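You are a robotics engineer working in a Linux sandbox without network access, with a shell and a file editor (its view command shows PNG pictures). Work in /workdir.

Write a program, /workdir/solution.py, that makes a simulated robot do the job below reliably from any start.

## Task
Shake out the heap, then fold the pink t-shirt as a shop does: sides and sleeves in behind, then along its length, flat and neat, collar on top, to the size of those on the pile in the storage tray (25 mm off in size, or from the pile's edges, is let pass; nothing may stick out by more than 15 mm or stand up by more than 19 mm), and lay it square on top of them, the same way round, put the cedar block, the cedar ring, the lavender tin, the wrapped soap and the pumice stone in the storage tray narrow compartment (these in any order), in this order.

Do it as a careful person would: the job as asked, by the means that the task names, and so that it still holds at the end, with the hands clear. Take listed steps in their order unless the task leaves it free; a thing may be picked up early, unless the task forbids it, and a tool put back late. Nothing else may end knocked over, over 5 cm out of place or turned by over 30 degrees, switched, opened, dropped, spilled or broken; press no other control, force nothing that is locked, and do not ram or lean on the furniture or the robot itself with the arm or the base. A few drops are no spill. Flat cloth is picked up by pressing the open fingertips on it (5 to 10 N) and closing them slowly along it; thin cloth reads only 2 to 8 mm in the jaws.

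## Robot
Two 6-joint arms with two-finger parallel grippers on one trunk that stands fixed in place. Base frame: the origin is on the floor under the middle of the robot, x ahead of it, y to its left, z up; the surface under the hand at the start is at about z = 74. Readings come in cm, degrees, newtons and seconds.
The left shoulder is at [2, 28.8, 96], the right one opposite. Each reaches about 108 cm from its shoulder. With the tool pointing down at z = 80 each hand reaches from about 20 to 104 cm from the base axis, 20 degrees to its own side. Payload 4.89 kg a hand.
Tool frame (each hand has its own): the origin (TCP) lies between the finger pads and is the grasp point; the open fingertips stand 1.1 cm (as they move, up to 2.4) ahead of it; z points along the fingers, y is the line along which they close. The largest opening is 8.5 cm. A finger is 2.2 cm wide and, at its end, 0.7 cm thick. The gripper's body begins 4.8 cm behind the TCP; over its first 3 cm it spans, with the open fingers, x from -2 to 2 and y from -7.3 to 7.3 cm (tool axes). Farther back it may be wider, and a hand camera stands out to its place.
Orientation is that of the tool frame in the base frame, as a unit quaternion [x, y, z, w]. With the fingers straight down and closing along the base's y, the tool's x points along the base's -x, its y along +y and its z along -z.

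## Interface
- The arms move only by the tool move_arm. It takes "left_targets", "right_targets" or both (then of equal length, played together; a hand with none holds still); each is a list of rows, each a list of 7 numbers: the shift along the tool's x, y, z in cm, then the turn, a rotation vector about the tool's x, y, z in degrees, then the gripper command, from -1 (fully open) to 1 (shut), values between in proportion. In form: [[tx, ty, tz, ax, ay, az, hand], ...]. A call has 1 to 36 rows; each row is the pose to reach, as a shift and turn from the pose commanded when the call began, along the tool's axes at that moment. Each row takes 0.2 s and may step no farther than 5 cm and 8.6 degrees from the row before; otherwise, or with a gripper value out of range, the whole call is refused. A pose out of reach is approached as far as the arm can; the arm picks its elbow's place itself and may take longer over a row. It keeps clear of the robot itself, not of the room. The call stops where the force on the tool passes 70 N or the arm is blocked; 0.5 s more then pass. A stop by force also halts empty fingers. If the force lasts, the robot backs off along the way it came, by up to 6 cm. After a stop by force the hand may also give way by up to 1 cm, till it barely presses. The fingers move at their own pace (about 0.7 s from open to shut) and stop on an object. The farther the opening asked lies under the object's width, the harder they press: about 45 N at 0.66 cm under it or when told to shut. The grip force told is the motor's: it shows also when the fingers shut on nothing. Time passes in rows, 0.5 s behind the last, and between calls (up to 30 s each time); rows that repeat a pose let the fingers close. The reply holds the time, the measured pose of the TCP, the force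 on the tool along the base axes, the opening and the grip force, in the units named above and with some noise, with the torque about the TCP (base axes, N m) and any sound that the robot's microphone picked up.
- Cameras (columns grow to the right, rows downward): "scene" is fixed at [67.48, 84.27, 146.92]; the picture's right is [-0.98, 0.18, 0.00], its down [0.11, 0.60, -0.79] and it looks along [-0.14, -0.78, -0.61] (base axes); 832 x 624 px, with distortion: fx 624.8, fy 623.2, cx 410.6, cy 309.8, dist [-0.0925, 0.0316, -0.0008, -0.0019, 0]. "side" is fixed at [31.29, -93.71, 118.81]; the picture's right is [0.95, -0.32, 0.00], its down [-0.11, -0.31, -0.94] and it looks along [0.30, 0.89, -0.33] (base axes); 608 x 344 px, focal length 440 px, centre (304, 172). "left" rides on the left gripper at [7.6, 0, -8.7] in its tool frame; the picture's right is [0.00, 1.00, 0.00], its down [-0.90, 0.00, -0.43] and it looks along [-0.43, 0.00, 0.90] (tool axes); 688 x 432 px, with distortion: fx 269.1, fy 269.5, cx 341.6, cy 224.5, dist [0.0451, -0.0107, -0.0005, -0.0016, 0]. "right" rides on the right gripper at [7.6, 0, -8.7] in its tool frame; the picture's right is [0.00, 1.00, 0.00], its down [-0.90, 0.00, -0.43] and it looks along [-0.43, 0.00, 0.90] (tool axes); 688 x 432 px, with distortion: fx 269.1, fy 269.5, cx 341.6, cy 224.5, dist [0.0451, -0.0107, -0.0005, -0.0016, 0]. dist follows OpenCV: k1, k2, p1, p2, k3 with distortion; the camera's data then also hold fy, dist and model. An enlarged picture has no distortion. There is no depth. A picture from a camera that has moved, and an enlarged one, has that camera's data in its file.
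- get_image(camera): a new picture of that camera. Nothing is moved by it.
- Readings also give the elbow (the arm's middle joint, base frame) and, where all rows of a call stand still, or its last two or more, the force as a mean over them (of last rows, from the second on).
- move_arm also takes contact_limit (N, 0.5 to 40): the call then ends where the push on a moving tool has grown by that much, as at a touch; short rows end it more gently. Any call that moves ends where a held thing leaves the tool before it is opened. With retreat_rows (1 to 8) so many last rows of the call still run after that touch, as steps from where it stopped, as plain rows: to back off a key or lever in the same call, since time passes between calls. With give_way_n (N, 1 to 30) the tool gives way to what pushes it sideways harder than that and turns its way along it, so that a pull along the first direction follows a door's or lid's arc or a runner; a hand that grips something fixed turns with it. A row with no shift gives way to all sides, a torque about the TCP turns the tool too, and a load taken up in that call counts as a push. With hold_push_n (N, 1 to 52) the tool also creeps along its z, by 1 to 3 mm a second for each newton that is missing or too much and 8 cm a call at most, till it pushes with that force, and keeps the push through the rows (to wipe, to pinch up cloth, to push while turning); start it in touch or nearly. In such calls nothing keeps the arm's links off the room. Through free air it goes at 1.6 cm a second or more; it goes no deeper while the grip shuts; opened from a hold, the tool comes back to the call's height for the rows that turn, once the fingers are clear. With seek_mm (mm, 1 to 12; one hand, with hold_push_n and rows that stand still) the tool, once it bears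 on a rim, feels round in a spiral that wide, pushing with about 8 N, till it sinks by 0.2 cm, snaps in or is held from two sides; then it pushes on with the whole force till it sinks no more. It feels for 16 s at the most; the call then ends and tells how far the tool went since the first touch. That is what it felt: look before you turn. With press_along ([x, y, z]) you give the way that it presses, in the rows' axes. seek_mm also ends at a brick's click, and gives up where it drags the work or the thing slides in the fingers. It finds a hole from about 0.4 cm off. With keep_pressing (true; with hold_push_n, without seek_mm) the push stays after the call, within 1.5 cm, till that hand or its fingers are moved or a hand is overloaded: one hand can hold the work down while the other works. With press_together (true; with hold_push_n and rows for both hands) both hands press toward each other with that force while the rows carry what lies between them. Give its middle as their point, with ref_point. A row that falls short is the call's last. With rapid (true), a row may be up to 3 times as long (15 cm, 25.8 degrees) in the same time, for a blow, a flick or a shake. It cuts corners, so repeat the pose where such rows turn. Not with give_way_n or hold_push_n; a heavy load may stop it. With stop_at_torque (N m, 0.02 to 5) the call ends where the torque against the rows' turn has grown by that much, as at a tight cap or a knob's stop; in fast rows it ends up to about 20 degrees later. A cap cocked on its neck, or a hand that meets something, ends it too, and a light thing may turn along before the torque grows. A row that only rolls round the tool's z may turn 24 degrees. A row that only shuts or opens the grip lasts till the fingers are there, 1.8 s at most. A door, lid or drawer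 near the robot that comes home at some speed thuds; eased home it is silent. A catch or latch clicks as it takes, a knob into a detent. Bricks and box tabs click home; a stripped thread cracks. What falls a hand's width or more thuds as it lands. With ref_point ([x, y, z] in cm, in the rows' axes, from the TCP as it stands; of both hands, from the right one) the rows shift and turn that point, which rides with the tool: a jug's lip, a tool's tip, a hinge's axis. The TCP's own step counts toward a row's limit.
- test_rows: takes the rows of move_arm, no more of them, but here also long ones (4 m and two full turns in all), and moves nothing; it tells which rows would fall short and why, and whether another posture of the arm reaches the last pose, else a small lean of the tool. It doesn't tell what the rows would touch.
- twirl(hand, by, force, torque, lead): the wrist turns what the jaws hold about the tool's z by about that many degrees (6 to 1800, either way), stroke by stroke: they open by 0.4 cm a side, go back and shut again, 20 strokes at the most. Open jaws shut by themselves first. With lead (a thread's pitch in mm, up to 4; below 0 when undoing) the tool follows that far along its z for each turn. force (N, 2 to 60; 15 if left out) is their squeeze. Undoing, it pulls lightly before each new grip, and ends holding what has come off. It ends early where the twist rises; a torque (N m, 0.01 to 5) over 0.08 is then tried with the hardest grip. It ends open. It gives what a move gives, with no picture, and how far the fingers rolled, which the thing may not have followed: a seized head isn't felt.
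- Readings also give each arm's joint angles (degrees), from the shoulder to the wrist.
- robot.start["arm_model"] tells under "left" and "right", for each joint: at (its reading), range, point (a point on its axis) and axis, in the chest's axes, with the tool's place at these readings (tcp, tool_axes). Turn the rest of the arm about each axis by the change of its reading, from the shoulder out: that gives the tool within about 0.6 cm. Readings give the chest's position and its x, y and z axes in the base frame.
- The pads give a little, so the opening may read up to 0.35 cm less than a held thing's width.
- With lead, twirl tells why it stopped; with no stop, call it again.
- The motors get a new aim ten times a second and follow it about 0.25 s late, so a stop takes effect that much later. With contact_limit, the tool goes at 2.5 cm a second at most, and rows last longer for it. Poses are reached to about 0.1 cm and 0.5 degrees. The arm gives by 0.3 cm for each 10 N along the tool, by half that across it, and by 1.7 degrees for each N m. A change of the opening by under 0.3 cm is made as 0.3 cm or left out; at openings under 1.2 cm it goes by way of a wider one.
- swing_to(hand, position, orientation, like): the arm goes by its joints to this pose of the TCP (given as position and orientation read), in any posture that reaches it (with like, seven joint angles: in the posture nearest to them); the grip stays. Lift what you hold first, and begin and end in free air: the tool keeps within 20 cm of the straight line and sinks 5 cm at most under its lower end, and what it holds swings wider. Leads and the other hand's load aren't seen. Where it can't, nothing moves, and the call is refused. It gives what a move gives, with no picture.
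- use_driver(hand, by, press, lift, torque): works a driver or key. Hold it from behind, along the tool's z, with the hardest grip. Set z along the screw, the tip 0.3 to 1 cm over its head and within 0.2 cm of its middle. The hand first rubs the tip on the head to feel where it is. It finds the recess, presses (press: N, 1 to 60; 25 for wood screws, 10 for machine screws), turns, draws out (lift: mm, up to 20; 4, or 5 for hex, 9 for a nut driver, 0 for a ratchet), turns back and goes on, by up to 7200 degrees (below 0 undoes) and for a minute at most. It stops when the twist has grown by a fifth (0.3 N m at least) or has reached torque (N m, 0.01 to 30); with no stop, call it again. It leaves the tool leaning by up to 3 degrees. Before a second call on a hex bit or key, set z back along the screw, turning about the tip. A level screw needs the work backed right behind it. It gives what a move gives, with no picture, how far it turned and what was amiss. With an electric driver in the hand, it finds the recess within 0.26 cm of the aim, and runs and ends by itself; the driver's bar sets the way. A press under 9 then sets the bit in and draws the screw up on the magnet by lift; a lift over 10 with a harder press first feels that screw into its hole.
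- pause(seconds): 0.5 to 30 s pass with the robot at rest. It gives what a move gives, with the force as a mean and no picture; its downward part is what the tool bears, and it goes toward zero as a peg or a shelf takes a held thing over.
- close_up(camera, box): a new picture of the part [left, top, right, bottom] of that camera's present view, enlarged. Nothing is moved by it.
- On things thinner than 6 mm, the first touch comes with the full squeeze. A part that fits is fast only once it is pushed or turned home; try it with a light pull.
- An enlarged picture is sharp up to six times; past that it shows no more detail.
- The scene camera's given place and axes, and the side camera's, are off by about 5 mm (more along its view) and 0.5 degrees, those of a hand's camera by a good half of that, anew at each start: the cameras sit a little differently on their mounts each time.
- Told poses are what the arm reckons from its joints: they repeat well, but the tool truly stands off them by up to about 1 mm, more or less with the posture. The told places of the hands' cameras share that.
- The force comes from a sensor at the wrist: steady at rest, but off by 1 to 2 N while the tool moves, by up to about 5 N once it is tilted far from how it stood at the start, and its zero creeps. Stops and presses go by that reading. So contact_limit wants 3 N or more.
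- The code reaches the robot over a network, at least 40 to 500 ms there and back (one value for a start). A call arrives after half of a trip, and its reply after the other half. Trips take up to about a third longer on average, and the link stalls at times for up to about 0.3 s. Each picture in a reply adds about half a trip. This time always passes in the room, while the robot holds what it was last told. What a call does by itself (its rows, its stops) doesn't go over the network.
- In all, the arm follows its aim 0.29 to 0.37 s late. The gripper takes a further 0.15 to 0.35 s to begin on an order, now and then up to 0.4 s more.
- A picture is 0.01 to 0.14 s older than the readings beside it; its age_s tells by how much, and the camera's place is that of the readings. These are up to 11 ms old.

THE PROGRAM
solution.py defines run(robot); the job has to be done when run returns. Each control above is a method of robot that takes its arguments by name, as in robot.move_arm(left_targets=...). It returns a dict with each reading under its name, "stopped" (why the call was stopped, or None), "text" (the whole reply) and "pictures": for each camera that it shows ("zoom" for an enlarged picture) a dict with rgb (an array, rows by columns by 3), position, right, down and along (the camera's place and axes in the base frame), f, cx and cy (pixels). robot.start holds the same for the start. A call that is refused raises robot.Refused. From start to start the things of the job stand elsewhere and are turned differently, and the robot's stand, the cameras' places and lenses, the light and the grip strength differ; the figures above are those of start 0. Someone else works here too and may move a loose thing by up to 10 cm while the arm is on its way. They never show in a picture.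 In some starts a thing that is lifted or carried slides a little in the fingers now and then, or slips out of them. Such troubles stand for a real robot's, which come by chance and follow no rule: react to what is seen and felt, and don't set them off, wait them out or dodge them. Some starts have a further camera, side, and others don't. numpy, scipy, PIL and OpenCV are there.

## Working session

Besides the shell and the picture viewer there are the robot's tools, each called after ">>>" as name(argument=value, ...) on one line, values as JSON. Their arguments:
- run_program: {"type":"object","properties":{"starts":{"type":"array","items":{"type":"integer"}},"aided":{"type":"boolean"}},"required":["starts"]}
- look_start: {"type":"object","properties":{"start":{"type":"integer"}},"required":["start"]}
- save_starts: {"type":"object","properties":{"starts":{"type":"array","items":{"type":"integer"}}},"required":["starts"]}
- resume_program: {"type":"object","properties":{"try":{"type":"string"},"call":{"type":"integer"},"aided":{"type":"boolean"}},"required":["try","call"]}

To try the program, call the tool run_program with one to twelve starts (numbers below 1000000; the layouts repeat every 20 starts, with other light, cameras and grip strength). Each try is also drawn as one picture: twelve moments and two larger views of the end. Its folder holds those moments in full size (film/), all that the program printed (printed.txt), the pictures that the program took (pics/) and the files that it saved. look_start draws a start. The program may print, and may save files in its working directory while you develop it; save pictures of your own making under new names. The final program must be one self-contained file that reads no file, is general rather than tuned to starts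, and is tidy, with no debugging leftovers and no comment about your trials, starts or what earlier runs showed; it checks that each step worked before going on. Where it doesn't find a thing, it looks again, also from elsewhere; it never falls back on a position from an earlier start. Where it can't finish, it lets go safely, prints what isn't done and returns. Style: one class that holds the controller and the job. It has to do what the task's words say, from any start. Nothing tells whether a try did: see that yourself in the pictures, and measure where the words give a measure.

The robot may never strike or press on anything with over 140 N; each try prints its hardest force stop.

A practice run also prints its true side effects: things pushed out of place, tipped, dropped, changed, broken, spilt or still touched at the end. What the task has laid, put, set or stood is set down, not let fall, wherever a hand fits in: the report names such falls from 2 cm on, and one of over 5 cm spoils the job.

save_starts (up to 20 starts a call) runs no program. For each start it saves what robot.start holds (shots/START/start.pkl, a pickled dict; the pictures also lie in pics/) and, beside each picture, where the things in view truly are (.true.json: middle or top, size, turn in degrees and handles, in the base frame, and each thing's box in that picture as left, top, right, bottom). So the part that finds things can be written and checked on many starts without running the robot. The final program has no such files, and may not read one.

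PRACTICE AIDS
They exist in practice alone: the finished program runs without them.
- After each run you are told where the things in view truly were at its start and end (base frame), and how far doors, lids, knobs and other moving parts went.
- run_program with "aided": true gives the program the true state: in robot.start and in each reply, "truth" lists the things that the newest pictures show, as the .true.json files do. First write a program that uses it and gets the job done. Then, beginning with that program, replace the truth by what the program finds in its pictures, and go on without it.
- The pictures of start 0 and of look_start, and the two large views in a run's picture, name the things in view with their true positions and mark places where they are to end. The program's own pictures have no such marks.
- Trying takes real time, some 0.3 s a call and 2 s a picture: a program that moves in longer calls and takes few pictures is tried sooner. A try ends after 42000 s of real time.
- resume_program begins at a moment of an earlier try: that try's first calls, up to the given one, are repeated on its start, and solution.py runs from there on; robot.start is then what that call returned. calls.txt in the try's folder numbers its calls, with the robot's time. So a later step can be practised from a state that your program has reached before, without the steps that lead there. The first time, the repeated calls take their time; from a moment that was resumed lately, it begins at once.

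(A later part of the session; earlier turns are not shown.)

```bash
cd /workdir; sed -n 700,1080p dev/main.py
```

```text
    # ---------------------------------------------------------------- shaking out

    def grab_heap(self, centre):
        """Take the top fold of the heap; gives the hand that has it."""
        hand = "right" if centre[1] < 28 else "left"
        pictures = []
        for side in (-4.5, 4.5):
            self.travel(**{hand: self.camera_over(hand, centre + [side, 3 * SIDE[hand]], 48, back=9.5),
                           OTHER[hand]: self.rest(OTHER[hand])})
            pictures.append(self.photo(hand))
        top, height = self.heap_top(pictures, centre)
        if height < TABLE + 5.5:
            self.pinch({hand: self.touch(hand, top, INWARD[hand], max(TABLE, height - 1.5))}, 6.0)
            return hand
        self.move({hand: self.pose(hand, top, height + 4), "open": {hand: 5.0}, "pace": SWIFT},
                  {hand: self.pose(hand, top, height - 4.5), "pace": 3.0}, {"open": {hand: SHUT}})
        self.holding.add(hand)
        return hand

    def grab_tip(self, mask, points):
        """Take the tip of a spread shirt that lies nearest to the robot; gives the hand that has it."""
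        cloth = points[mask]
        spot, way = self.tip_of(cloth, np.linalg.norm(cloth - cloth.mean(0) - (30, 0), axis=1))
        self.travel(right=self.rest("right"))
        self.pinch_tip("left", self.inset(mask, points, spot, 1.2), way)
        return "left"

    def pinch_tip(self, hand, spot, way):
        yaw = INWARD[hand] + np.clip(self.wrap(self.bearing(way) - INWARD[hand], 180), -65, 65)
        self.pinch({hand: self.touch(hand, spot, yaw)}, 6.0)

    def heap_top(self, pictures, centre):
        points = self.grid(centre[0] + np.array([-14, 14]), centre[1] + np.array([-14, 14]))
        heights, scores = self.relief(pictures, points, np.arange(TABLE, TABLE + 20, 0.5), 6)
        sure = (scores > 0.6) & ~self.within(self.pile, self.pile_size, points, 2.0)
        cloth = np.all([self.coloured(self.tones([picture], points, heights), "pinkish") for picture in pictures], 0)
        if self.tub is not None:
            cloth &= ~self.within(self.tub, TUB_SIZE, points, 2.0)
        heights = cv2.medianBlur((4 * (heights - TABLE) * (sure & cloth)).astype("u1"), 15) / 4
        merit = cv2.GaussianBlur(heights + 3.0 * cloth, (0, 0), 8)
        best = np.unravel_index(merit.argmax(), merit.shape)
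        if not cloth[best]:
            raise RuntimeError("the top of the heap is not found")
        return points[best], TABLE + heights[best]

    def take_lowest(self, hand, bunched=False):
        """Let the shirt hang from a hand, drag its lowest tip out on the table, and pinch that with the other.

        Bunched, as it comes out of the heap, it hangs shorter and is shaken first."""
        other = OTHER[hand]
        if hand == "left":
            start, way = np.array([max(self.near + 22, 44), self.tray_edge + 9]), self.heading(90)
        else:
            start = np.array([max(self.near + 9, 32), min(self.middle + 6, 26)])
            way = self.heading(self.bearing([self.near + 50, self.tray_edge - 8] - start))
        if other in self.holding:
            self.holding.remove(other)
            back = self.now(other)[:2] + 0.25 * (self.now(hand) - self.now(other))[:2]
            self.move({hand: self.raised(hand, 10), other: self.pose(other, back, TABLE + 28), "pace": 6.0},
                      {hand: self.raised(hand, 20), "open": {other: OPEN}, "rows": 3})
        for top, low, length in [(64, 15, 52), (50, 6, 50)] if bunched else [(78, 44, 63), (72, 24, 60)]:
            high, end = {hand: self.pose(hand, start, TABLE + top)}, start + length * way
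            self.move({hand: self.raised(hand, 18), other: self.rest(other), "pace": SWIFT}, {**high, "pace": 7.0},
                      *(self.shake(high) if bunched else [{"rows": 3}]))
            self.move({hand: self.pose(hand, start + 0.45 * length * way, TABLE + low + 7), "pace": 6.0},
                      {hand: self.pose(hand, end, TABLE + low), "pace": 5.0,
                       other: self.camera_over(other, end - 44 * way, 48, self.bearing(way))}, {})
            mask, points = self.cloth_in([self.photo(other)])
            cloth = points[mask] if mask is not None else np.empty((0, 2))
            cloth = cloth[(end - cloth) @ way > 16]
            if np.sum(self.has_room(cloth)) > 400:
                spot, way = self.tip_of(cloth, np.linalg.norm(cloth - end, axis=1))
                self.pinch_tip(other, self.inset(mask, points, spot, 1.2), way)
                return other
        raise RuntimeError("the shirt did not trail out on the table")

    def apart(self, x, span, height, lean=0.0, y=None, yaws=INWARD):
        """Poses this far apart along y, by default such that the shirt just clears the tray."""
        y = max(self.middle - 1, self.tray_edge + 35.8) if y is None else y
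        return {hand: self.pose(hand, (x, y + span / 2 * SIDE[hand]), TABLE + height, yaws[hand], (lean, 0.0))
                for hand in SIDE}

    def stretch(self, most):
        """Draw the hands apart until the cloth between them is taut; gives how far apart to carry it."""
        self.move({**{hand: self.shifted(self.now(hand), (0, most / 2 * SIDE[hand], 0)) for hand in SIDE},
                   "pace": 0.5}, contact_limit=3.5, may_stop=True)
        return self.now("left")[1] - self.now("right")[1] - 1.0

    def lay_diagonal(self):
        """Hold the shirt out between a hem corner and the opposite sleeve, and lay it down away from the robot."""
        start, end = max(self.near - 1, 21), max(self.near + 52, 72)
        self.move({hand: self.raised(hand, 8) for hand in SIDE}, {**self.apart(start + 12, 60, 52), "pace": 6.0})
        span = min(self.stretch(16), self.left_edge - self.tray_edge - 7)

        def at(x, height):
            return self.apart(x, span, height, y=self.middle + 1)

        self.move(at(start + 12, 58), *self.shake(at(start + 12, 58)), at(start, 48), at(start + 3, 40),
                  at(end - 6, 6), {**at(end, 1.5), "pace": 3.0})
        self.release(SIDE)

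    def shake_by_shoulders(self, spots):
        """Shake the shirt by its shoulders and lay its hem down; then the right hand takes the far hem corner."""
        across = spots["left"] - spots["right"]
        half, slant = np.linalg.norm(across) / 2 + 0.3, 25.0
        start = np.array([*(spots["right"] + across / 2), self.wrap(self.bearing(across), 360, 90)])
        end = np.array([self.near + 26.0, self.tray_edge + 10.0, slant])
        yaws = {"left": min(start[2] - 10, 105), "right": np.clip(start[2] + 10, 110, 155)}
        leans = {"left": np.interp(spots["left"][0], (55, 80), (0, 16)),  # keep the right wrist off the left arm
                 "right": np.interp(spots["right"][1], (10, 35), (0, 20))}

        def at(centre, height, ahead=0.0):
            centre, z = centre + [*ahead * self.heading(slant + 77), 0], TABLE + height
            left, right = self.to_world(centre, [(half, 0), (-half, 0)])
            return {"left": self.pose("left", left, z, min(centre[2], 105), (np.interp(left[0], (62, 80), (0, 20)), 0)),
                    "right": self.pose("right", right, z, yaws["right"] + centre[2] - start[2], (-9, 17))}

        self.pinch({hand: self.pose(hand, spots[hand], TABLE, yaw, leans[hand] * self.heading(yaw), level=True)
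                    for hand, yaw in yaws.items()}, 5.2)
        self.move({**{hand: self.raised(hand, 16) for hand in SIDE}, "pace": 5.0},
                  *({**at(start + (end - start) * part, 16 + 60 * np.sqrt(part)), "pace": SWIFT}
                    for part in np.linspace(0.1, 1, 10)), *self.shake(at(end, 76)), {"rows": 2})
        self.move(at(end, 63, 3), at(end, 52, 15), at(end, 37, 31), {"rows": 1})
        self.holding.remove("right")
        corner = self.to_world(end, (HEM_CORNER[1], 3))
        clear = self.shifted(self.now("right"), (0, -10, 12))
        self.move({"open": {"right": OPEN}}, {"right": clear, "left": at(end, 30, 38)["left"]},
                  {"right": self.camera_over("right", corner - [4, 8], 48), "pace": SWIFT}, {})
        mask, points = self.cloth_in([self.photo("right")])
        if mask is None:
            raise RuntimeError("the hem is not found")
        spot, _ = self.tip_of(points[mask], points[mask] @ self.heading(slant - 45))
        if np.linalg.norm(spot - corner) > 18:
            raise RuntimeError("the hem did not hang free")
        spot = self.inset(mask, points, spot + self.heading(slant + 135))
        self.pinch({"right": self.touch("right", spot, slant + 90)}, 6.0, TWO_LAYERS)

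    def lay_flat(self, left_yaw=INWARD["left"]):
        """Let the shirt hang from one side, held at hem and shoulder, and lay it down toward the robot."""
        span = 50.0

        def at(x, height, slack=0.0):
            poses = self.apart(max(self.near + x, 26), span - slack, height, yaws={**INWARD, "left": left_yaw})
            poses["right"][0] -= np.interp(x, (53, 57), (0, 4.3))  # the hem comes down short of the tub
            return poses

        self.move({**{hand: self.raised(hand, 20) for hand in SIDE}, "pace": 6.0}, {**at(53, 68), "pace": 6.0},
                  {"rows": 2})
        span = self.stretch(15)
        self.move(at(53, 68, 4), *self.shake(at(53, 68, 4)), at(62, 64), {"rows": 2}, at(57, 47), at(34, 26),
                  at(11, 6), {**at(5, 1.5), "pace": 3.0})
        self.release(SIDE)

    @staticmethod
    def shoulder_line(across):
        return np.interp(across, (COLLAR[-1][1], SHOULDER[1]), (COLLAR[-1][0], SHOULDER[0]))

    def collar_to(self, across):
        """The outline from the nape to this far out on a shoulder, and the same leading in on the other side."""
        half = COLLAR + [(self.shoulder_line(across), across)]
        return half, [(along, -out) for along, out in half[:0:-1]]

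    def fit_part(self, mask, points, lines, side, anchor, guess, shift, turn):
        """Fit lines of the shirt's outline, mirrored where side is -1, whose point anchor lies near guess.

        Gives the place of the shirt as these lines tell it (the middle of its hem), and the mean miss."""
        marks = self.outline(*(((np.array(line) - anchor) * (1, side))[::side] for line in lines))
        place, misses = self.fit(mask, points, marks, np.array(guess), shift, turn)
        place[:2] = self.to_world(place, np.multiply(anchor, (-1, -side)))
        return place, np.minimum(np.abs(misses), 3).mean()

    def fit_collar(self, mask, points, nape, yaw, across=12.0):
        half, other_half = self.collar_to(across)
        return self.fit_part(mask, points, [other_half + half], 1, NAPE, (*nape, yaw), 7.5, 16)

    def free_shoulders(self, mask, points):
        """If the shirt lies folded on its diagonal with both shoulders free: where each hand is to pinch one."""
        cloth, line = points[mask], self.collar_to(18.0)[1] + COLLAR + SLEEVE
        guess = (np.percentile(cloth[:, 0], 1), cloth[:, 1].mean(), 135.0)
        place, miss = self.fit_part(mask, points, [line], 1, SHOULDER, guess, 18, 28)
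        place, collar_miss = self.fit_collar(mask, points, self.to_world(place, NAPE), place[2], 16.0)
        local = self.to_local(place, cloth)
        sleeves = local[local[:, 0] > 46, 1]
        if miss > 1.1 or collar_miss > 0.4 or min(sleeves.max(initial=0), -sleeves.min(initial=0)) < 28:
            return None
        spots = {hand: self.to_world(place, (self.shoulder_line(16.5) - 2.0, -16.5 * SIDE[hand])) for hand in SIDE}
        return {hand: self.inset(mask, points, spots[hand], 1.5) for hand in SIDE}

    def match_spread(self, mask, points):
        """Places of a shirt whose hem is toward the tray, as its whole far side and as its collar tell it, or None."""
        cloth, area = points[mask], mask.sum() / 16
        top = cloth[cloth[:, 1] > cloth[:, 1].max() - 3].mean(0)
        line = self.collar_to(12.0)[1] + self.collar_to(19.0)[0]
        whole, miss = self.fit_part(mask, points, [line, SIDE_AND_HEM], -1, NAPE, (*top, 92.0), 12, 16)
        flat = miss < 0.65 and area > 2300
        napes = [self.to_world(whole, (NAPE[0], 2.0))] if flat else [top - (nearer, 0) for nearer in (0, 7, 14, 21)]
        collar, miss = min((self.fit_part(mask, points, [line], -1, NAPE, (*nape, 94.0), 4.5, 8) for nape in napes),
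                           key=lambda match: match[1])
        if flat:
            return whole, collar if miss < 0.45 else whole
        return None, collar if miss < np.interp(area, (2300, 2600), (0.35, 0.55), left=0.0) else None

    def far_line(self, mask, points, whole, collar, across):
        """The spots on the hem and on the shoulder at this distance from the centre line, on the far side."""
        def along(place):
            local = self.to_local(place, points[mask])
            return local[np.abs(local[:, 1] + 13.0) < 0.5, 0]

        slope = self.shoulder_line(13.0) - self.shoulder_line(across)
        shoulder = self.to_world(collar, (along(collar).max(initial=NAPE[0] - 8) - slope - 2.6, -across))
        if whole is None:
            hem = self.tip_of(points[mask], points[mask] @ self.heading(collar[2] - 135))[0]
        else:
            hem = self.to_world(whole, (along(whole).min(initial=8) + 2.6, -across))
        return self.inset(mask, points, hem), self.inset(mask, points, shoulder)

    def neckband(self, picture, place):
        """How plainly both edges of the deep front neckband show near the nape of a shirt at this place."""
        rings = self.grid((-1.2, 3.5), (-1.0, 5.4), 0.1)
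        arcs = (rings[..., :1] + (7.7, 6.5)) * np.moveaxis(self.heading(180 + 10 * rings[..., 1]), 0, -1)
        scores = []
        for shift in self.grid((-0.2, 3.1), (-1.6, 1.7), 0.4).reshape(-1, 2):
            light = self.tones([picture], self.to_world(place, arcs + shift + NAPE), TABLE + 0.4)[..., 2]
            sectors = cv2.resize(np.nan_to_num(light), (4, len(light)), interpolation=cv2.INTER_AREA)
            dips = (sectors[:-14] + sectors[14:]) / 2 - sectors[7:-7]
            scores.append(np.sort([*dips[3:8].max(0), *dips[25:31].max(0)])[1])
        return max(scores)

    def shake_out(self):
        """Bring the shirt to lie flat and face up, its hem toward the tray; gives the ends of its far fold line."""
        turns, other_face = 0, FRONT
        while self.readings["clock"] < PATIENCE:
            mask, points, pictures = self.view_cloth()
            whole, collar = self.match_spread(mask, points)
            if whole is not None:
                line = self.far_line(mask, points, whole, collar, (self.size[1] + LOOP) / 2)
                face = max(self.neckband(pictures["left"], place) for place in (whole, collar))
                if face > min(other_face, FRONT):
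                    return line
                other_face = face
                self.fold_first_side(*line)  # this turns it over, and the flap falls out when it hangs again
                continue
            other_face = FRONT
            line = None if collar is None else self.far_line(mask, points, None, collar, 16.5)
            if line and turns < 3 and 50 < np.linalg.norm(line[0] - line[1]) < 67:
                turns += 1
                self.pinch_line(*line)
                self.lay_flat()
            elif shoulders := self.free_shoulders(mask, points):
                self.shake_by_shoulders(shoulders)
                self.lay_flat(left_yaw=0.0)
            elif mask.sum() / 16 < 800:
                turns = 0
                self.unravel(self.take_lowest(self.grab_heap(points[mask].mean(0)), bunched=True), 2)
            else:
                turns = 0
                self.unravel(self.grab_tip(mask, points), 1 if mask.sum() / 16 > 1300 else 3)
        raise RuntimeError("the shirt does not come to lie flat")

    def unravel(self, hand, times):
        """Take the lowest tip so many times, to get to two tips that lie opposite, and lay the shirt out by them."""
        for _ in range(times):
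            hand = self.take_lowest(hand)
        self.lay_diagonal()

    # ---------------------------------------------------------------- folding

    def fold_first_side(self, hem, shoulder):
        """Let the shirt hang from its far fold line, and lay it down toward the robot: face down, the flap on top."""
        end, slack = self.near + 9.5, np.linalg.norm(hem - shoulder)

        def at(x, height, lean=0.0, span=slack + 3.2):
            return self.apart(end + x, span, height, lean, y=max(self.middle - 1, self.tray_edge + 36.6))

        self.pinch_line(hem, shoulder)
        self.move({**{hand: self.raised(hand, 22) for hand in SIDE}, "pace": 6.0},
                  {**at(46, 56, 0, slack), "pace": 6.0}, {**at(50, 53), "pace": 2.5}, {"rows": 2})
        self.move({**at(45, 47), "pace": 3.0}, at(38, 35), at(8, 7.5, 20), {**at(3, 3, 20), "pace": 2.0},
                  {**at(0, 1.2, 20), "pace": GENTLE}, at(0, 1.2, 20, slack))
        self.release(SIDE, 3.0)

    def fold_second_side(self, place, mask, points):
        """Carry the far hem corner and the far sleeve over onto the back, to leave a strip as wide as the pile."""
        stations, edges = self.long_edges(place, points[mask])
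        slope, offset = np.polyfit(stations, edges[1], 1)
        if np.abs(edges[1] - offset - slope * stations).max() > 2:
            raise RuntimeError("the first side did not fold in cleanly")
        fold = np.array([*self.to_world(place, (0, offset - self.size[1])), place[2] + np.degrees(slope)])
        out, local = self.heading(fold[2] - 90), self.to_local(fold, points[mask])
        hem = local[np.abs(local[:, 1] + 3) < 1, 0].min()
        corner = local[np.abs(local[:, 0] - hem - 2.6) < 0.5, 1].min()
        tip = self.to_world(fold, (hem + SLEEVE[2][0], self.size[1] / 2 - SLEEVE[2][1]))
        by_sleeve, miss = self.fit_part(mask, points, [SLEEVE], -1, SLEEVE[2], (*tip, fold[2]), 6, 20)
        if miss > 0.7 or abs(by_sleeve[2] - fold[2]) > 19 or not 4 < -corner < 15:
            raise RuntimeError("the second side does not lie flat")
        rims = {"left": self.to_world(by_sleeve, (53.3, -33.8)), "right": self.to_world(fold, (hem + 2.4, corner))}
        yaws = {hand: INWARD[hand] + self.bearing(out) for hand in SIDE}
        depth = self.pinch_edge(lambda inside, lean: {
            hand: self.pose(hand, rims[hand] - out * inside, TABLE + 0.1, yaws[hand], -out * lean, level=True)
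            for hand in SIDE}, 4.6, TWO_LAYERS)

        def at(part, rise, lean, pull=0.7):
            """Poses at this part of each hand's own way from the fold line, and this part of it in height."""
            poses = {}
            for hand, rim in rims.items():
                flap = (rim - fold[:2]) @ out - depth
                spot = rim - out * (depth + flap * (1 - part) + LOOP * min(part, 0)) + (0, pull * SIDE[hand])
                poses[hand] = self.pose(hand, spot, TABLE + 1.5 + flap * rise, yaws[hand], out * lean)
            return poses

        self.move({**at(0.7, 0.4, 0), "pace": 2.5}, {**at(0.0, 0.7, 15), "pace": 2.5},
                  {**at(-0.7, 0.3, 30), "pace": 2.5}, {**at(-1.0, 0.0, 35), "pace": GENTLE}, at(-1.0, 0.0, 35, 0.0))
        self.release(SIDE, 3.0)
        cuff = self.to_world(by_sleeve, np.multiply(SLEEVE[2:], (1, -1)))
        self.uncurl_cuff(*(cuff - np.outer(2 * (cuff - fold[:2]) @ out - LOOP, out)))

    def uncurl_cuff(self, tip, corner):
        """Pin the folded-in sleeve with one finger, and with the other sweep out the cuff that the grip has curled."""
        yaw, tilt = self.bearing(corner - tip), 9.0
        way = self.heading(yaw - 90)

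        def at(opening, height):
            spot = 0.6 * tip + 0.4 * corner + (opening / 2 - 6.5) * way
            z = TABLE + height + opening / 2 * np.radians(tilt) - self.drawn_in(opening)
            return {"left": self.pose("left", spot, z, self.wrap(yaw, 180, -90), tilt * way, level=True),
                    "open": {"left": opening}}

        self.move({**at(1.4, 9), "pace": SWIFT}, at(1.4, 3), {**at(1.4, 0.9), "pace": 1.0})
        self.move({"rows": 3}, *(at(opening, 0.9) for opening in np.linspace(2.1, 8.2, 10)), {}, hold_push_n=5)
        self.move({"left": self.raised("left", 5), "pace": 2.5}, {"left": self.raised("left", 14)})

    def abreast(self, place, along, half, z, lean=0.0, level=False):
        """Poses side by side, this far along from a place, with the jaws along it and the fingers leaning that way."""
        centre, across = self.to_world(place, (along, 0)), self.heading(place[2] - 90)
        x, y = centre + across * half
        aside = np.clip(0.9 * (-y - 20) + 1.5 * (38 - x) + 0.25 * max(lean * across[1] * -1, 0), 0, 28)
        apart = {"left": (-aside - 12 * across[0], -aside / 3), "right": (0, 0)}  # keeps the arms off each other
        return {hand: self.pose(hand, centre + across * half * SIDE[hand], z, place[2] - 90,
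                                lean * self.heading(place[2]) + apart[hand], level) for hand in SIDE}

    def end_of(self, place, cloth, end):
        """The place of the middle of a folded shirt's hem (end -1) or shoulder line (1), and half a grip's span."""
        local = self.to_local(place, cloth) * (end, 1)
        across = local[np.abs(local[:, 0].max() - 5 - local[:, 0]) < 0.7, 1]
        middle, half = (across.min() + across.max()) / 2, min(np.ptp(across) / 2 - 2.9, 11.6)
        left, right = (end * local[np.abs(local[:, 1] - middle - side) < 0.5, 0].max() for side in (half, -half))
        skew = np.clip(np.degrees((right - left) / (2 * half)), -6, 6) if end < 0 else 0.0
        return np.array([*self.to_world(place, ((left + right) / 2, middle)), place[2] + skew]), half

    def measure_folded(self, guess, length):
        """Look at the folded shirt; gives its place, its size, its mask and its grid."""
        mask, points, _ = self.view_cloth()
        place, size = self.measure_fold(guess, points[mask])
        _, edges = self.long_edges(place, points[mask])
        if np.abs(edges[1] - edges[-1] - self.size[1]).max() > 5 or abs(size[0] - length) > 6:
            raise RuntimeError("the shirt did not fold to the pile's size")
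        return place, size, mask, points

    def fold_hem(self, strip, size, mask, points):
        """Draw the strip to where both hands reach its collar end, and carry its hem over onto the shoulders."""
        hem, half = self.end_of(strip, points[mask], -1)
        top, _ = self.end_of(strip, points[mask], 1)
        top[:2] = self.to_world(top, (size[0] / 2 - self.to_local(strip, top)[0], 0))
        nape = self.to_world(top, (NAPE[0] - COLLAR[2][0], 0))
        before = self.to_world(self.fit_collar(mask, points, nape, strip[2])[0], NAPE)
        gap = self.to_local(self.tray, self.to_world(hem, [(0, half), (0, -half)]))[:, 1].min() - TRAY_SIZE[1] / 2
        depth = self.pinch_edge(lambda inside, lean: self.abreast(hem, inside, half, TABLE + 0.2, lean, True),
                                5.0, 0.45, outside=min(0.7, gap - 2.3))
        flap = size[0] - self.size[0] - depth
        drag = max(top[1] - max(self.near + 9.0, self.tray_edge + self.size[0] + 3.5), 0.0)
        crease = np.array([*self.to_world(hem, (depth + flap - drag, 0)), strip[2]])
        half += 0.4
        self.move({**self.abreast(crease, drag - flap + 2.5, half, TABLE + 9), "pace": 2.5},
                  {**self.abreast(crease, 2.5 - flap, half, TABLE + 9), "pace": 3.0},
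                  {**self.abreast(crease, -0.6 * flap, half, TABLE + 0.7 * flap), "pace": 3.0},
                  {**self.abreast(crease, -0.1 * flap, half, TABLE + 0.85 * flap), "pace": 3.0},
                  {**self.abreast(crease, 0.35 * flap, half, TABLE + 0.65 * flap), "pace": 3.0}, {"rows": 2})
        mask, points = self.cloth_in([self.photo("right")])
        after = before - drag * self.heading(strip[2])
        if mask is not None:
```

```bash
cd /workdir; sed -n 1080,1445p dev/main.py
```

```text
        if mask is not None:
            collar, miss = self.fit_collar(mask, points, after, strip[2])
            after = self.to_world(collar, NAPE) if miss < 0.45 else after
        top[:2] += after - before
        end = -SHOULDER_GRIP - 0.3 - depth / 2  # as far from the collar as the next grip still reaches the hem
        lean = np.interp(top[1] - self.near, (9, 14), (-25, -15))
        self.move({**self.abreast(top, end - 7, half, TABLE + 8, lean + 5), "pace": 3.0},
                  {**self.abreast(top, end - 2, half, TABLE + 3.5, lean), "pace": 2.0},
                  {**self.abreast(top, end, half, TABLE + 2.0, lean), "pace": GENTLE})
        self.release(SIDE, 3.0)

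    def fold(self, hem, shoulder):
        """Fold the flat shirt, sides first; gives its place, its size, its mask and its grid."""
        place = np.array([self.near + 21, self.middle, 90.0])
        self.fold_first_side(hem, shoulder)
        self.fold_second_side(place, *self.view_cloth()[:2])
        self.fold_hem(*self.measure_folded(place, COLLAR[2][0] + 1))
        return self.measure_folded(place, self.size[0])

    # ---------------------------------------------------------------- the pile

    def lay_on_pile(self, bundle, size, mask, points):
        """Pick the folded shirt up by its shoulders and hem, and lay it on the pile face up, its fold first."""
        edge, half = self.end_of(bundle, points[mask], 1)
        self.travel(**self.abreast(edge, -5, half, TABLE + 18))
        depth = self.pinch_edge(lambda inside, lean: self.abreast(edge, -inside, half, TABLE + 0.4, -lean, True),
                                OPEN, 0.8, outside=OPEN - SHOULDER_GRIP)
        hang = self.to_local(bundle, edge)[0] - depth + size[0] / 2
        start = np.array([*self.to_world(edge, (-depth - 0.8 * hang, 0)), edge[2]])
        first = self.to_world(self.pile, (0.3 - self.pile_size[0] / 2, -self.to_local(bundle, edge)[1] / 2))
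        end = np.array([*first, self.wrap(self.pile[2] + 180, 360, edge[2])])
        high, half = PILE_TOP + hang + 4, half + 0.3
        legs = [{**self.abreast(start, 0.6 * hang, half, TABLE + 0.4 * hang), "pace": 2.5},
                {**self.abreast(start, 0, half, high), "pace": 3.5}]
        for part in np.sin(np.linspace(0, np.pi / 2, 19)[1:]) ** 2:
            legs.append({**self.abreast(start + (end - start) * part, 0, half, high), "pace": 2 * SWIFT})
        self.move(*legs, {"rows": 3})
        legs = [{**self.abreast(end, 0, half, PILE_TOP + hang + 1), "pace": 2.0}]
        for part in np.linspace(0, 1, 15)[1:]:
            z = PILE_TOP + hang + 1 - (hang - 1) * part
            legs.append(self.abreast(end, -hang * part, half, z, 25 * part))
        self.move(*legs)
        self.comb_out(np.array([*self.to_world(end, (-hang, 0)), end[2]]), half)

    def comb_out(self, grip, half):
        """Open the hands on the pile, and with the rear fingers comb forward the shoulders that they had gathered."""
        opening, end = 7.0, SHOULDER_GRIP - 3.0

        def at(ahead, height=2.8):
            poses = self.abreast(grip, -ahead - opening / 2, half, PILE_TOP + height - self.drawn_in(opening))
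            return {hand: self.shifted(pose, (0, 0, opening / 2 * abs(self.axes(pose)[2, 1])))
                    for hand, pose in poses.items()}

        self.holding.clear()
        self.move({"open": dict.fromkeys(SIDE, 4.0)}, {**at(-1.0), "open": dict.fromkeys(SIDE, opening), "pace": 2.5},
                  {**at(end), "pace": 2.0}, {**at(end + 1, 6), "pace": 2.0}, at(end, 15))

    def draw_shoulders(self, shorts):
        """Press shut fingertips on the shoulders and draw each toward its place, to take up curl and slack."""
        line = np.array([*self.to_world(self.pile, (self.size[0] / 2 - SHOULDER_DROP, 0)), self.pile[2] + 180])

        def at(part, z):
            behind = {hand: short + 2.0 - part * np.clip(short + 0.1, 0, 3) for hand, short in shorts.items()}
            return {hand: self.abreast(line, behind[hand], 10.0, PILE_TOP + z)[hand] for hand in SIDE}

        self.move({**at(0, 20), "open": dict.fromkeys(SIDE, SHUT), "pace": SWIFT}, at(0, 4),
                  {**at(0, 0.9), "pace": 1.0})
        self.move({"rows": 4}, {**at(1, 0.9), "rows": 7}, {}, hold_push_n=4)
        self.move({**{hand: self.raised(hand, 6) for hand in SIDE}, "pace": 2.0})

    def pat_fold(self):
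        """Press the round fold of the shirt on the pile flat with the open fingertips."""
        line = np.array([*self.to_world(self.pile, (8.3 - self.size[0] / 2, 0)), self.pile[2] + 180])

        def at(z):
            return self.abreast(line, 0, 9.0, PILE_TOP + z)

        self.move({**at(20), "open": dict.fromkeys(SIDE, 6.0), "pace": SWIFT}, at(7))
        self.move({**at(0), "pace": 0.5}, contact_limit=8, may_stop=True)
        self.move({"rows": 3}, {**at(7), "pace": 2.0})

    def view_pile(self):
        """The uppermost shirt in the tray: its points in the pile's own axes, and their heights."""
        aside = self.pose("left", (48, self.middle - 15), max(TABLE + 25, self.now("left")[2]), self.now("left")[3])
        self.move({"left": aside, "right": self.raised("right", 6), "pace": SWIFT})
        pictures = []
        for side in (3.5, -3.5):
            self.travel(right=self.camera_over("right", self.pile[:2] + (side, side + 1), 58, back=9.5))
            pictures.append(self.photo("right"))
        return self.read_pile(pictures)

    def read_pile(self, pictures):
        local = self.grid((-26, 26), (-22, 22))
        points = self.to_world(self.pile, local)
        heights, scores = self.relief(pictures, points, np.arange(TABLE, PILE_TOP + 9, 0.25), 6)
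        tops = [self.top_shirt(picture, points, PILE_TOP + 1) for picture in pictures]
        if any(top is None for top in tops):
            raise RuntimeError("no shirt is seen in the tray")
        heights = TABLE + cv2.medianBlur((4 * (heights - TABLE) * (scores > 0.5)).astype("u1"), 7) / 4
        return local[tops[0] & tops[1]], heights[tops[0] & tops[1]]

    def judge_pile(self, level):
        """How far the laid shirt's shoulders fall short of the pile's, its worst other edge, and its highest hump."""
        def reach(axis, end, stations):
            return np.array([(end * cloth[np.abs(cloth[:, 1 - axis] - station) < 0.5, axis]).max(initial=0.0)
                             for station in stations])

        cloth, heights = self.view_pile()
        length, width = self.pile_size / 2 + 0.6  # its rounded edges make the pile look a little smaller than it is
        inner = (np.abs(cloth) < (length - 3, width - 2)).all(1)
        if inner.sum() < 8 * self.size.prod() or np.median(heights[inner]) < level + 0.9:
            raise RuntimeError("the shirt has not come to lie on the pile")
        edges = [reach(0, -1, (-9, 0, 9)) - length, *(reach(1, end, (-13, -4, 5)) - width for end in (1, -1))]
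        overhang = np.percentile((np.abs(cloth) - (length, width)).max(1), 99.7)
        hump = np.percentile(heights[inner], 99) - np.median(heights[inner])
        cloth = cloth[heights > level + 0.45]
        centre = (reach(1, 1, (2, 5, 8)) - reach(1, -1, (2, 5, 8))).mean() / 2
        shorts = {hand: length - SHOULDER_DROP - reach(0, 1, centre + side * np.array([11.0, 12.0])).max()
                  for hand, side in SIDE.items()}
        return shorts, max(np.abs(edges).max(), overhang + 0.9), hump

    def neaten(self, level):
        """Draw the shoulders of the shirt on the pile into place and pat it flat; tells whether it can be left so."""
        shorts, askew, hump = self.judge_pile(level)
        for enough in (0.9, 1.8, 2.6):
            if enough < max(shorts.values()) < 9 and askew < 3.5:
                self.draw_shoulders(shorts)
                shorts, askew, hump = self.judge_pile(level)
        if hump > 1.2 and askew < 3.5:
            self.pat_fold()
            shorts, askew, hump = self.judge_pile(level)
        return max(*shorts.values(), askew) < 3.2 and hump < 2.4

    def take_back(self, level):
        """If the shirt lies on the pile, lift it off and lay it out on the table again."""
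        cloth, heights = self.view_pile()
        inner = (np.abs(cloth) < self.pile_size / 2 - 4).all(1) & (heights > level + 0.9)
        if inner.sum() > 1000:
            best = np.linalg.norm(cloth[inner] - cloth[inner].mean(0), axis=1).argmin()
            spot, z = self.to_world(self.pile, cloth[inner][best]), PILE_TOP + (heights[inner][best] - level) / 2
            self.travel(left=self.rest("left"))
            self.pinch({"right": self.touch("right", spot, INWARD["right"], z)}, 6.0)
            self.move({"right": self.raised("right", 30)})
            self.unravel(self.take_lowest("right", bunched=True), 2)

    def do_shirt(self):
        """Shake out, fold and lay the shirt, starting afresh from however it lies after a step that went wrong."""
        level = None  # of the bare pile, from when the shirt is carried there
        for _ in range(8):
            try:
                if level is not None:
                    self.take_back(level)
                    level = None
                folded = self.fold(*self.shake_out())
                self.find_pile()
                level = np.median(self.view_pile()[1])
                self.lay_on_pile(*folded)
                self.shirt_neat = self.neaten(level)
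                if self.shirt_neat or self.readings["clock"] > PATIENCE - FRESH_START:
                    self.shirt_laid = True
                    return
                print("folding the shirt: it does not lie neatly on the pile")
            except (RuntimeError, ValueError) as trouble:
                print("folding the shirt:", trouble)
                self.let_go()
            if self.readings["clock"] > PATIENCE:
                break
        raise RuntimeError("the shirt could not be folded and laid on the pile")

    # ---------------------------------------------------------------- the small things

    @property
    def compartment(self):
        return np.array([*self.to_world(self.tray, (0, COMPARTMENT_OFFSET)), self.tray[2]])

    def beyond(self, name, place, points):
        """How far points lie outside a thing that stands at a place."""
        _, length, width, _ = THINGS[name]
        local = np.abs(self.to_local(place, points))
        if length == width:
            return np.linalg.norm(local, axis=-1) - length / 2
        return (local - (length / 2, width / 2)).max(-1)

    def spot_thing(self, name, picture, centre, reach):
        """The best match for a thing within reach of centre: its score, its place, and the level that it stands on."""
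        look, length, width, height = THINGS[name]
        cell = 0.12
        points = self.grid(centre[0] + np.array([-reach, reach]), centre[1] + np.array([-reach, reach]), cell)
        tones = self.tones([picture], points, BOARD_TOP + height)
        inside = self.within(self.compartment, COMPARTMENT_SIZE, points, -0.4)
        possible = (points[..., 0] > self.near + 1) & (points[..., 0] < self.far - 1)
        if look == "cream":
            possible &= inside | ~self.within(self.tray, TRAY_SIZE, points, 1.0)
            possible &= self.tub is None or ~self.within(self.tub, TUB_SIZE, points, 3.0)
        likeness = self.likeness(tones, look, inside) * possible
        window = self.grid((-40, 41), (-40, 41), 1) * cell

        def match(yaw):
            beyond = self.beyond(name, np.array([0, 0, yaw]), window)
            top = np.clip(0.5 - beyond / cell, 0, 1) * (beyond > -RING_WALL if "ring" in name else 1)
            rest = np.clip(0.5 - (beyond - 0.8) / cell, 0, 1) - top
            scores = cv2.filter2D(likeness, -1, top / top.sum() - rest / rest.sum(), borderType=cv2.BORDER_CONSTANT)
            return scores.max(), *points[np.unravel_index(scores.argmax(), scores.shape)], yaw

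        best = match(self.tray[2])
        if length != width:
            best = max(map(match, max(map(match, range(0, 180, 12)))[3] + np.arange(-7.5, 8, 1.5)))
        place = np.array(best[1:])
        around = np.abs(self.beyond(name, place, points) - 1.0) < 0.5
        if self.coloured(tones, "slate")[around].mean() > 0.3:
            return best[0], place, BOARD_TOP
        return best[0], place, TRAY_FLOOR if self.within(self.tray, TRAY_SIZE, place[:2]) else TABLE

    def locate_things(self, set_down):
        """Look into the compartment, at the board and, if need be, round about; gives the places of the things.

        A thing that the hand has felt come to rest in the compartment is there, unless it is plainly seen elsewhere."""
        board = self.to_world(self.tray, (TRAY_SIZE[0] / 2 + 12, 4))
        best = {name: (PLAIN, set_down[name]) if name in set_down else (LIKE, None) for name in THINGS}
        for count, centre in enumerate((self.compartment[:2], board, board + [0, 20], board - [0, 18], self.tray[:2])):
            self.travel(right=self.camera_over("right", centre, 38, back=9.5))
            picture = self.photo("right")
            for name in THINGS:
                best[name] = max(best[name], self.spot_thing(name, picture, centre, 23)[:2], key=lambda match: match[0])
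            seen = {name: match for name, match in best.items() if match[1] is not None}
            places = {name: place for name, (score, place) in seen.items() if not any(
                better > score and np.linalg.norm(other[:2] - place[:2]) < 1.5 for better, other in seen.values())}
            if count and len(places) == len(THINGS):
                break
        return {**set_down, **places}

    def stowed(self, name, place):
        corners = self.to_world(place, self.corners(np.array(THINGS[name][1:3])))
        return self.within(self.compartment, COMPARTMENT_SIZE, corners, 0.8).all()

    def free_slot(self, name, others, way):
        """The first spot this way along the compartment with room for the fingers, else the roomiest; and its room."""
        length, width = THINGS[name][1:3]
        slots = way * np.arange(length - COMPARTMENT_SIZE[0], COMPARTMENT_SIZE[0] - length, 0.2) / 2
        room = (COMPARTMENT_SIZE[0] - length) / 2 - np.abs(slots)
        for other, place in others.items():
            corners = self.to_local(self.compartment, self.to_world(place, self.corners(np.array(THINGS[other][1:3]))))
            low, high = corners.min(0), corners.max(0)
            if max(low[1], -high[1]) < width / 2 + 0.5:
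                room = np.minimum(room, np.maximum(low[0] - slots, slots - high[0]) - length / 2)
        best = np.minimum(room, FINGER_ROOM).argmax()
        return self.to_world(self.compartment, (slots[best], 0)), room[best]

    def choose_grip(self, name, place, others, room, failures):
        """The grip that keeps the fingers clearest: its yaw, its span, and its yaw in the compartment."""
        _, length, width, _ = THINGS[name]
        lengthwise, crosswise = self.tray[2] + 90, self.tray[2]
        if length == width:
            grips = [(yaw, length, lengthwise if room > 1.4 else crosswise) for yaw in (90, 70, 110, 45, 20, 0, -25)]
        else:
            grips = [(place[2] + 90, length, lengthwise)] * int(room > 1.4) + [(place[2], width, crosswise)]

        def clearance(grip):
            finger = self.grid((-1.1, 1.2), (grip[1] / 2 + 0.9, grip[1] / 2 + 2.2), 0.55).reshape(-1, 2)
            fingers = self.to_world(np.array([*place[:2], grip[0]]), np.vstack([finger, -finger]))
            walls = [np.abs((np.abs(self.to_local(box, fingers)) - np.divide(size, 2)).max(-1)) - 0.3
                     for box, size in ((self.tray, TRAY_SIZE), (self.compartment, COMPARTMENT_SIZE))]
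            return min(1.0, np.min(walls + [self.beyond(other, at, fingers) for other, at in others.items()]))

        grips.sort(key=clearance, reverse=True)
        yaw, span, final_yaw = grips[failures // 2 % len(grips)]
        return clearance((yaw, span)), self.wrap(yaw, 180, 45), span, final_yaw

    def carry_thing(self, name, others, rough, failures):
        """Look at a thing closely, take it, and set it down lengthwise in the compartment; gives its place there."""
        self.travel(right=self.camera_over("right", rough[:2], 24, back=9.5))
        score, place, foot = self.spot_thing(name, self.photo("right"), rough, 12)
        if score < LIKE:
            raise RuntimeError("it is no longer where it was seen")
        goal, room = self.free_slot(name, others, -1 if failures % 3 == 2 else 1)
        _, yaw, span, final_yaw = self.choose_grip(name, place, others, room, failures)
        entry, clear = self.to_world(self.compartment, (COMPARTMENT_SIZE[0] / 2 + 7, 0)), TRAY_RIM + 1.6

        def at(xy, height, angle=final_yaw):
            return {"right": self.pose("right", xy, height + 0.5 - self.drawn_in(span), angle, level=True)}

        def carry(start, end):
            self.move({**at(start[0], clear, start[1]), "pace": GENTLE}, {**at(entry, clear), "pace": 3.5},
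                      {**at(end[0], clear, end[1]), "pace": 3.5}, {})
            if self.readings["right_grip_force"] < 5:
                raise RuntimeError("it has slipped out of the fingers")

        def lower(xy, height, angle):
            self.move({**at(xy, height + 1.0, angle), "pace": 0.5}, {**at(xy, height - 0.1, angle), "pace": 0.15},
                      contact_limit=5, may_stop=True)
            return self.now("right")[2] - at(xy, height)["right"][2] < 1.55

        self.move({**at(place, foot + 5, yaw), "open": {"right": span + 1.8}, "pace": SWIFT}, {})
        score, latest, _ = self.spot_thing(name, self.photo("right"), place, 8)
        if score > LIKE and np.linalg.norm(latest[:2] - place[:2]) > 1.5:
            raise RuntimeError("it has been moved")
        self.move({**at(place, foot, yaw), "pace": 0.5}, contact_limit=8)
        self.move({"open": {"right": span - 0.45}}, {"rows": 2})
        if not span - 0.41 < self.width("right") < span + 0.9 or self.readings["right_grip_force"] < 5:
            raise RuntimeError("the fingers did not get hold of it")
        carry((place, yaw), (goal, final_yaw))
        if not lower(goal, TRAY_FLOOR, final_yaw):
            carry((goal, final_yaw), (place, yaw))
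            lower(place, foot, yaw)
            raise RuntimeError("something is in its way in the compartment")
        self.move({"open": {"right": span + 0.7}}, {**at(goal, clear + 3), "pace": GENTLE})
        return np.array([*goal, self.tray[2]])

    def do_things(self):
        """Carry one thing after another, the freest first, until all are seen to lie in the compartment."""
        self.travel(left=self.rest("left"))
        if not any(self.read_tray(*view) for view in self.tray_views()):
            print("the tray's rim is partly hidden: going by where it was last seen")
        failures, set_down = dict.fromkeys(THINGS, 0), {}
        for _ in range(20):
            places = self.locate_things(set_down)
            outside = [name for name in places if not self.stowed(name, places[name])]
            self.left_out = [name for name in THINGS if name in outside or name not in places]
            if not outside:
                break

            def others(name):
                return {other: place for other, place in places.items() if other != name}

            def difficulty(name):
                return failures[name] - self.choose_grip(name, places[name], others(name), FINGER_ROOM, 0)[0]

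            name = min(outside, key=difficulty)
            try:
                set_down.pop(name, None)
                set_down[name] = self.carry_thing(name, others(name), places[name], failures[name])
            except RuntimeError as trouble:
                print(f"putting the {name} away:", trouble)
                failures[name] += 1
                self.move({"open": {"right": min(self.opening["right"] + 1.2, OPEN)}},
                          {"right": self.raised("right", 8), "pace": GENTLE}, may_stop=True)

    # ---------------------------------------------------------------- the job

    def do_job(self):
        self.survey()
        self.clear_tub()
        self.do_shirt()
        self.do_things()

    def withdraw(self):
        if self.tray is not None:
            self.travel(**{hand: self.rest(hand) for hand in SIDE})

    def run(self):
        for part in (self.do_job, self.return_tub, self.withdraw):
            try:
                part()
            except (RuntimeError, ValueError, self.robot.Refused) as trouble:
                print("stopped:", trouble)
                self.let_go()
        undone = [f"the {name} is not in the compartment" for name in self.left_out]
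        if not self.shirt_neat:
            undone.insert(0, "the t-shirt does not lie neatly on the pile")
        if self.tub_home is not None:
            undone.append("the clothes tub is not back in its place")
        print("not done: " + "; ".join(undone) if undone else "the job is done")


def run(robot):
    ShirtJob(robot).run()
```

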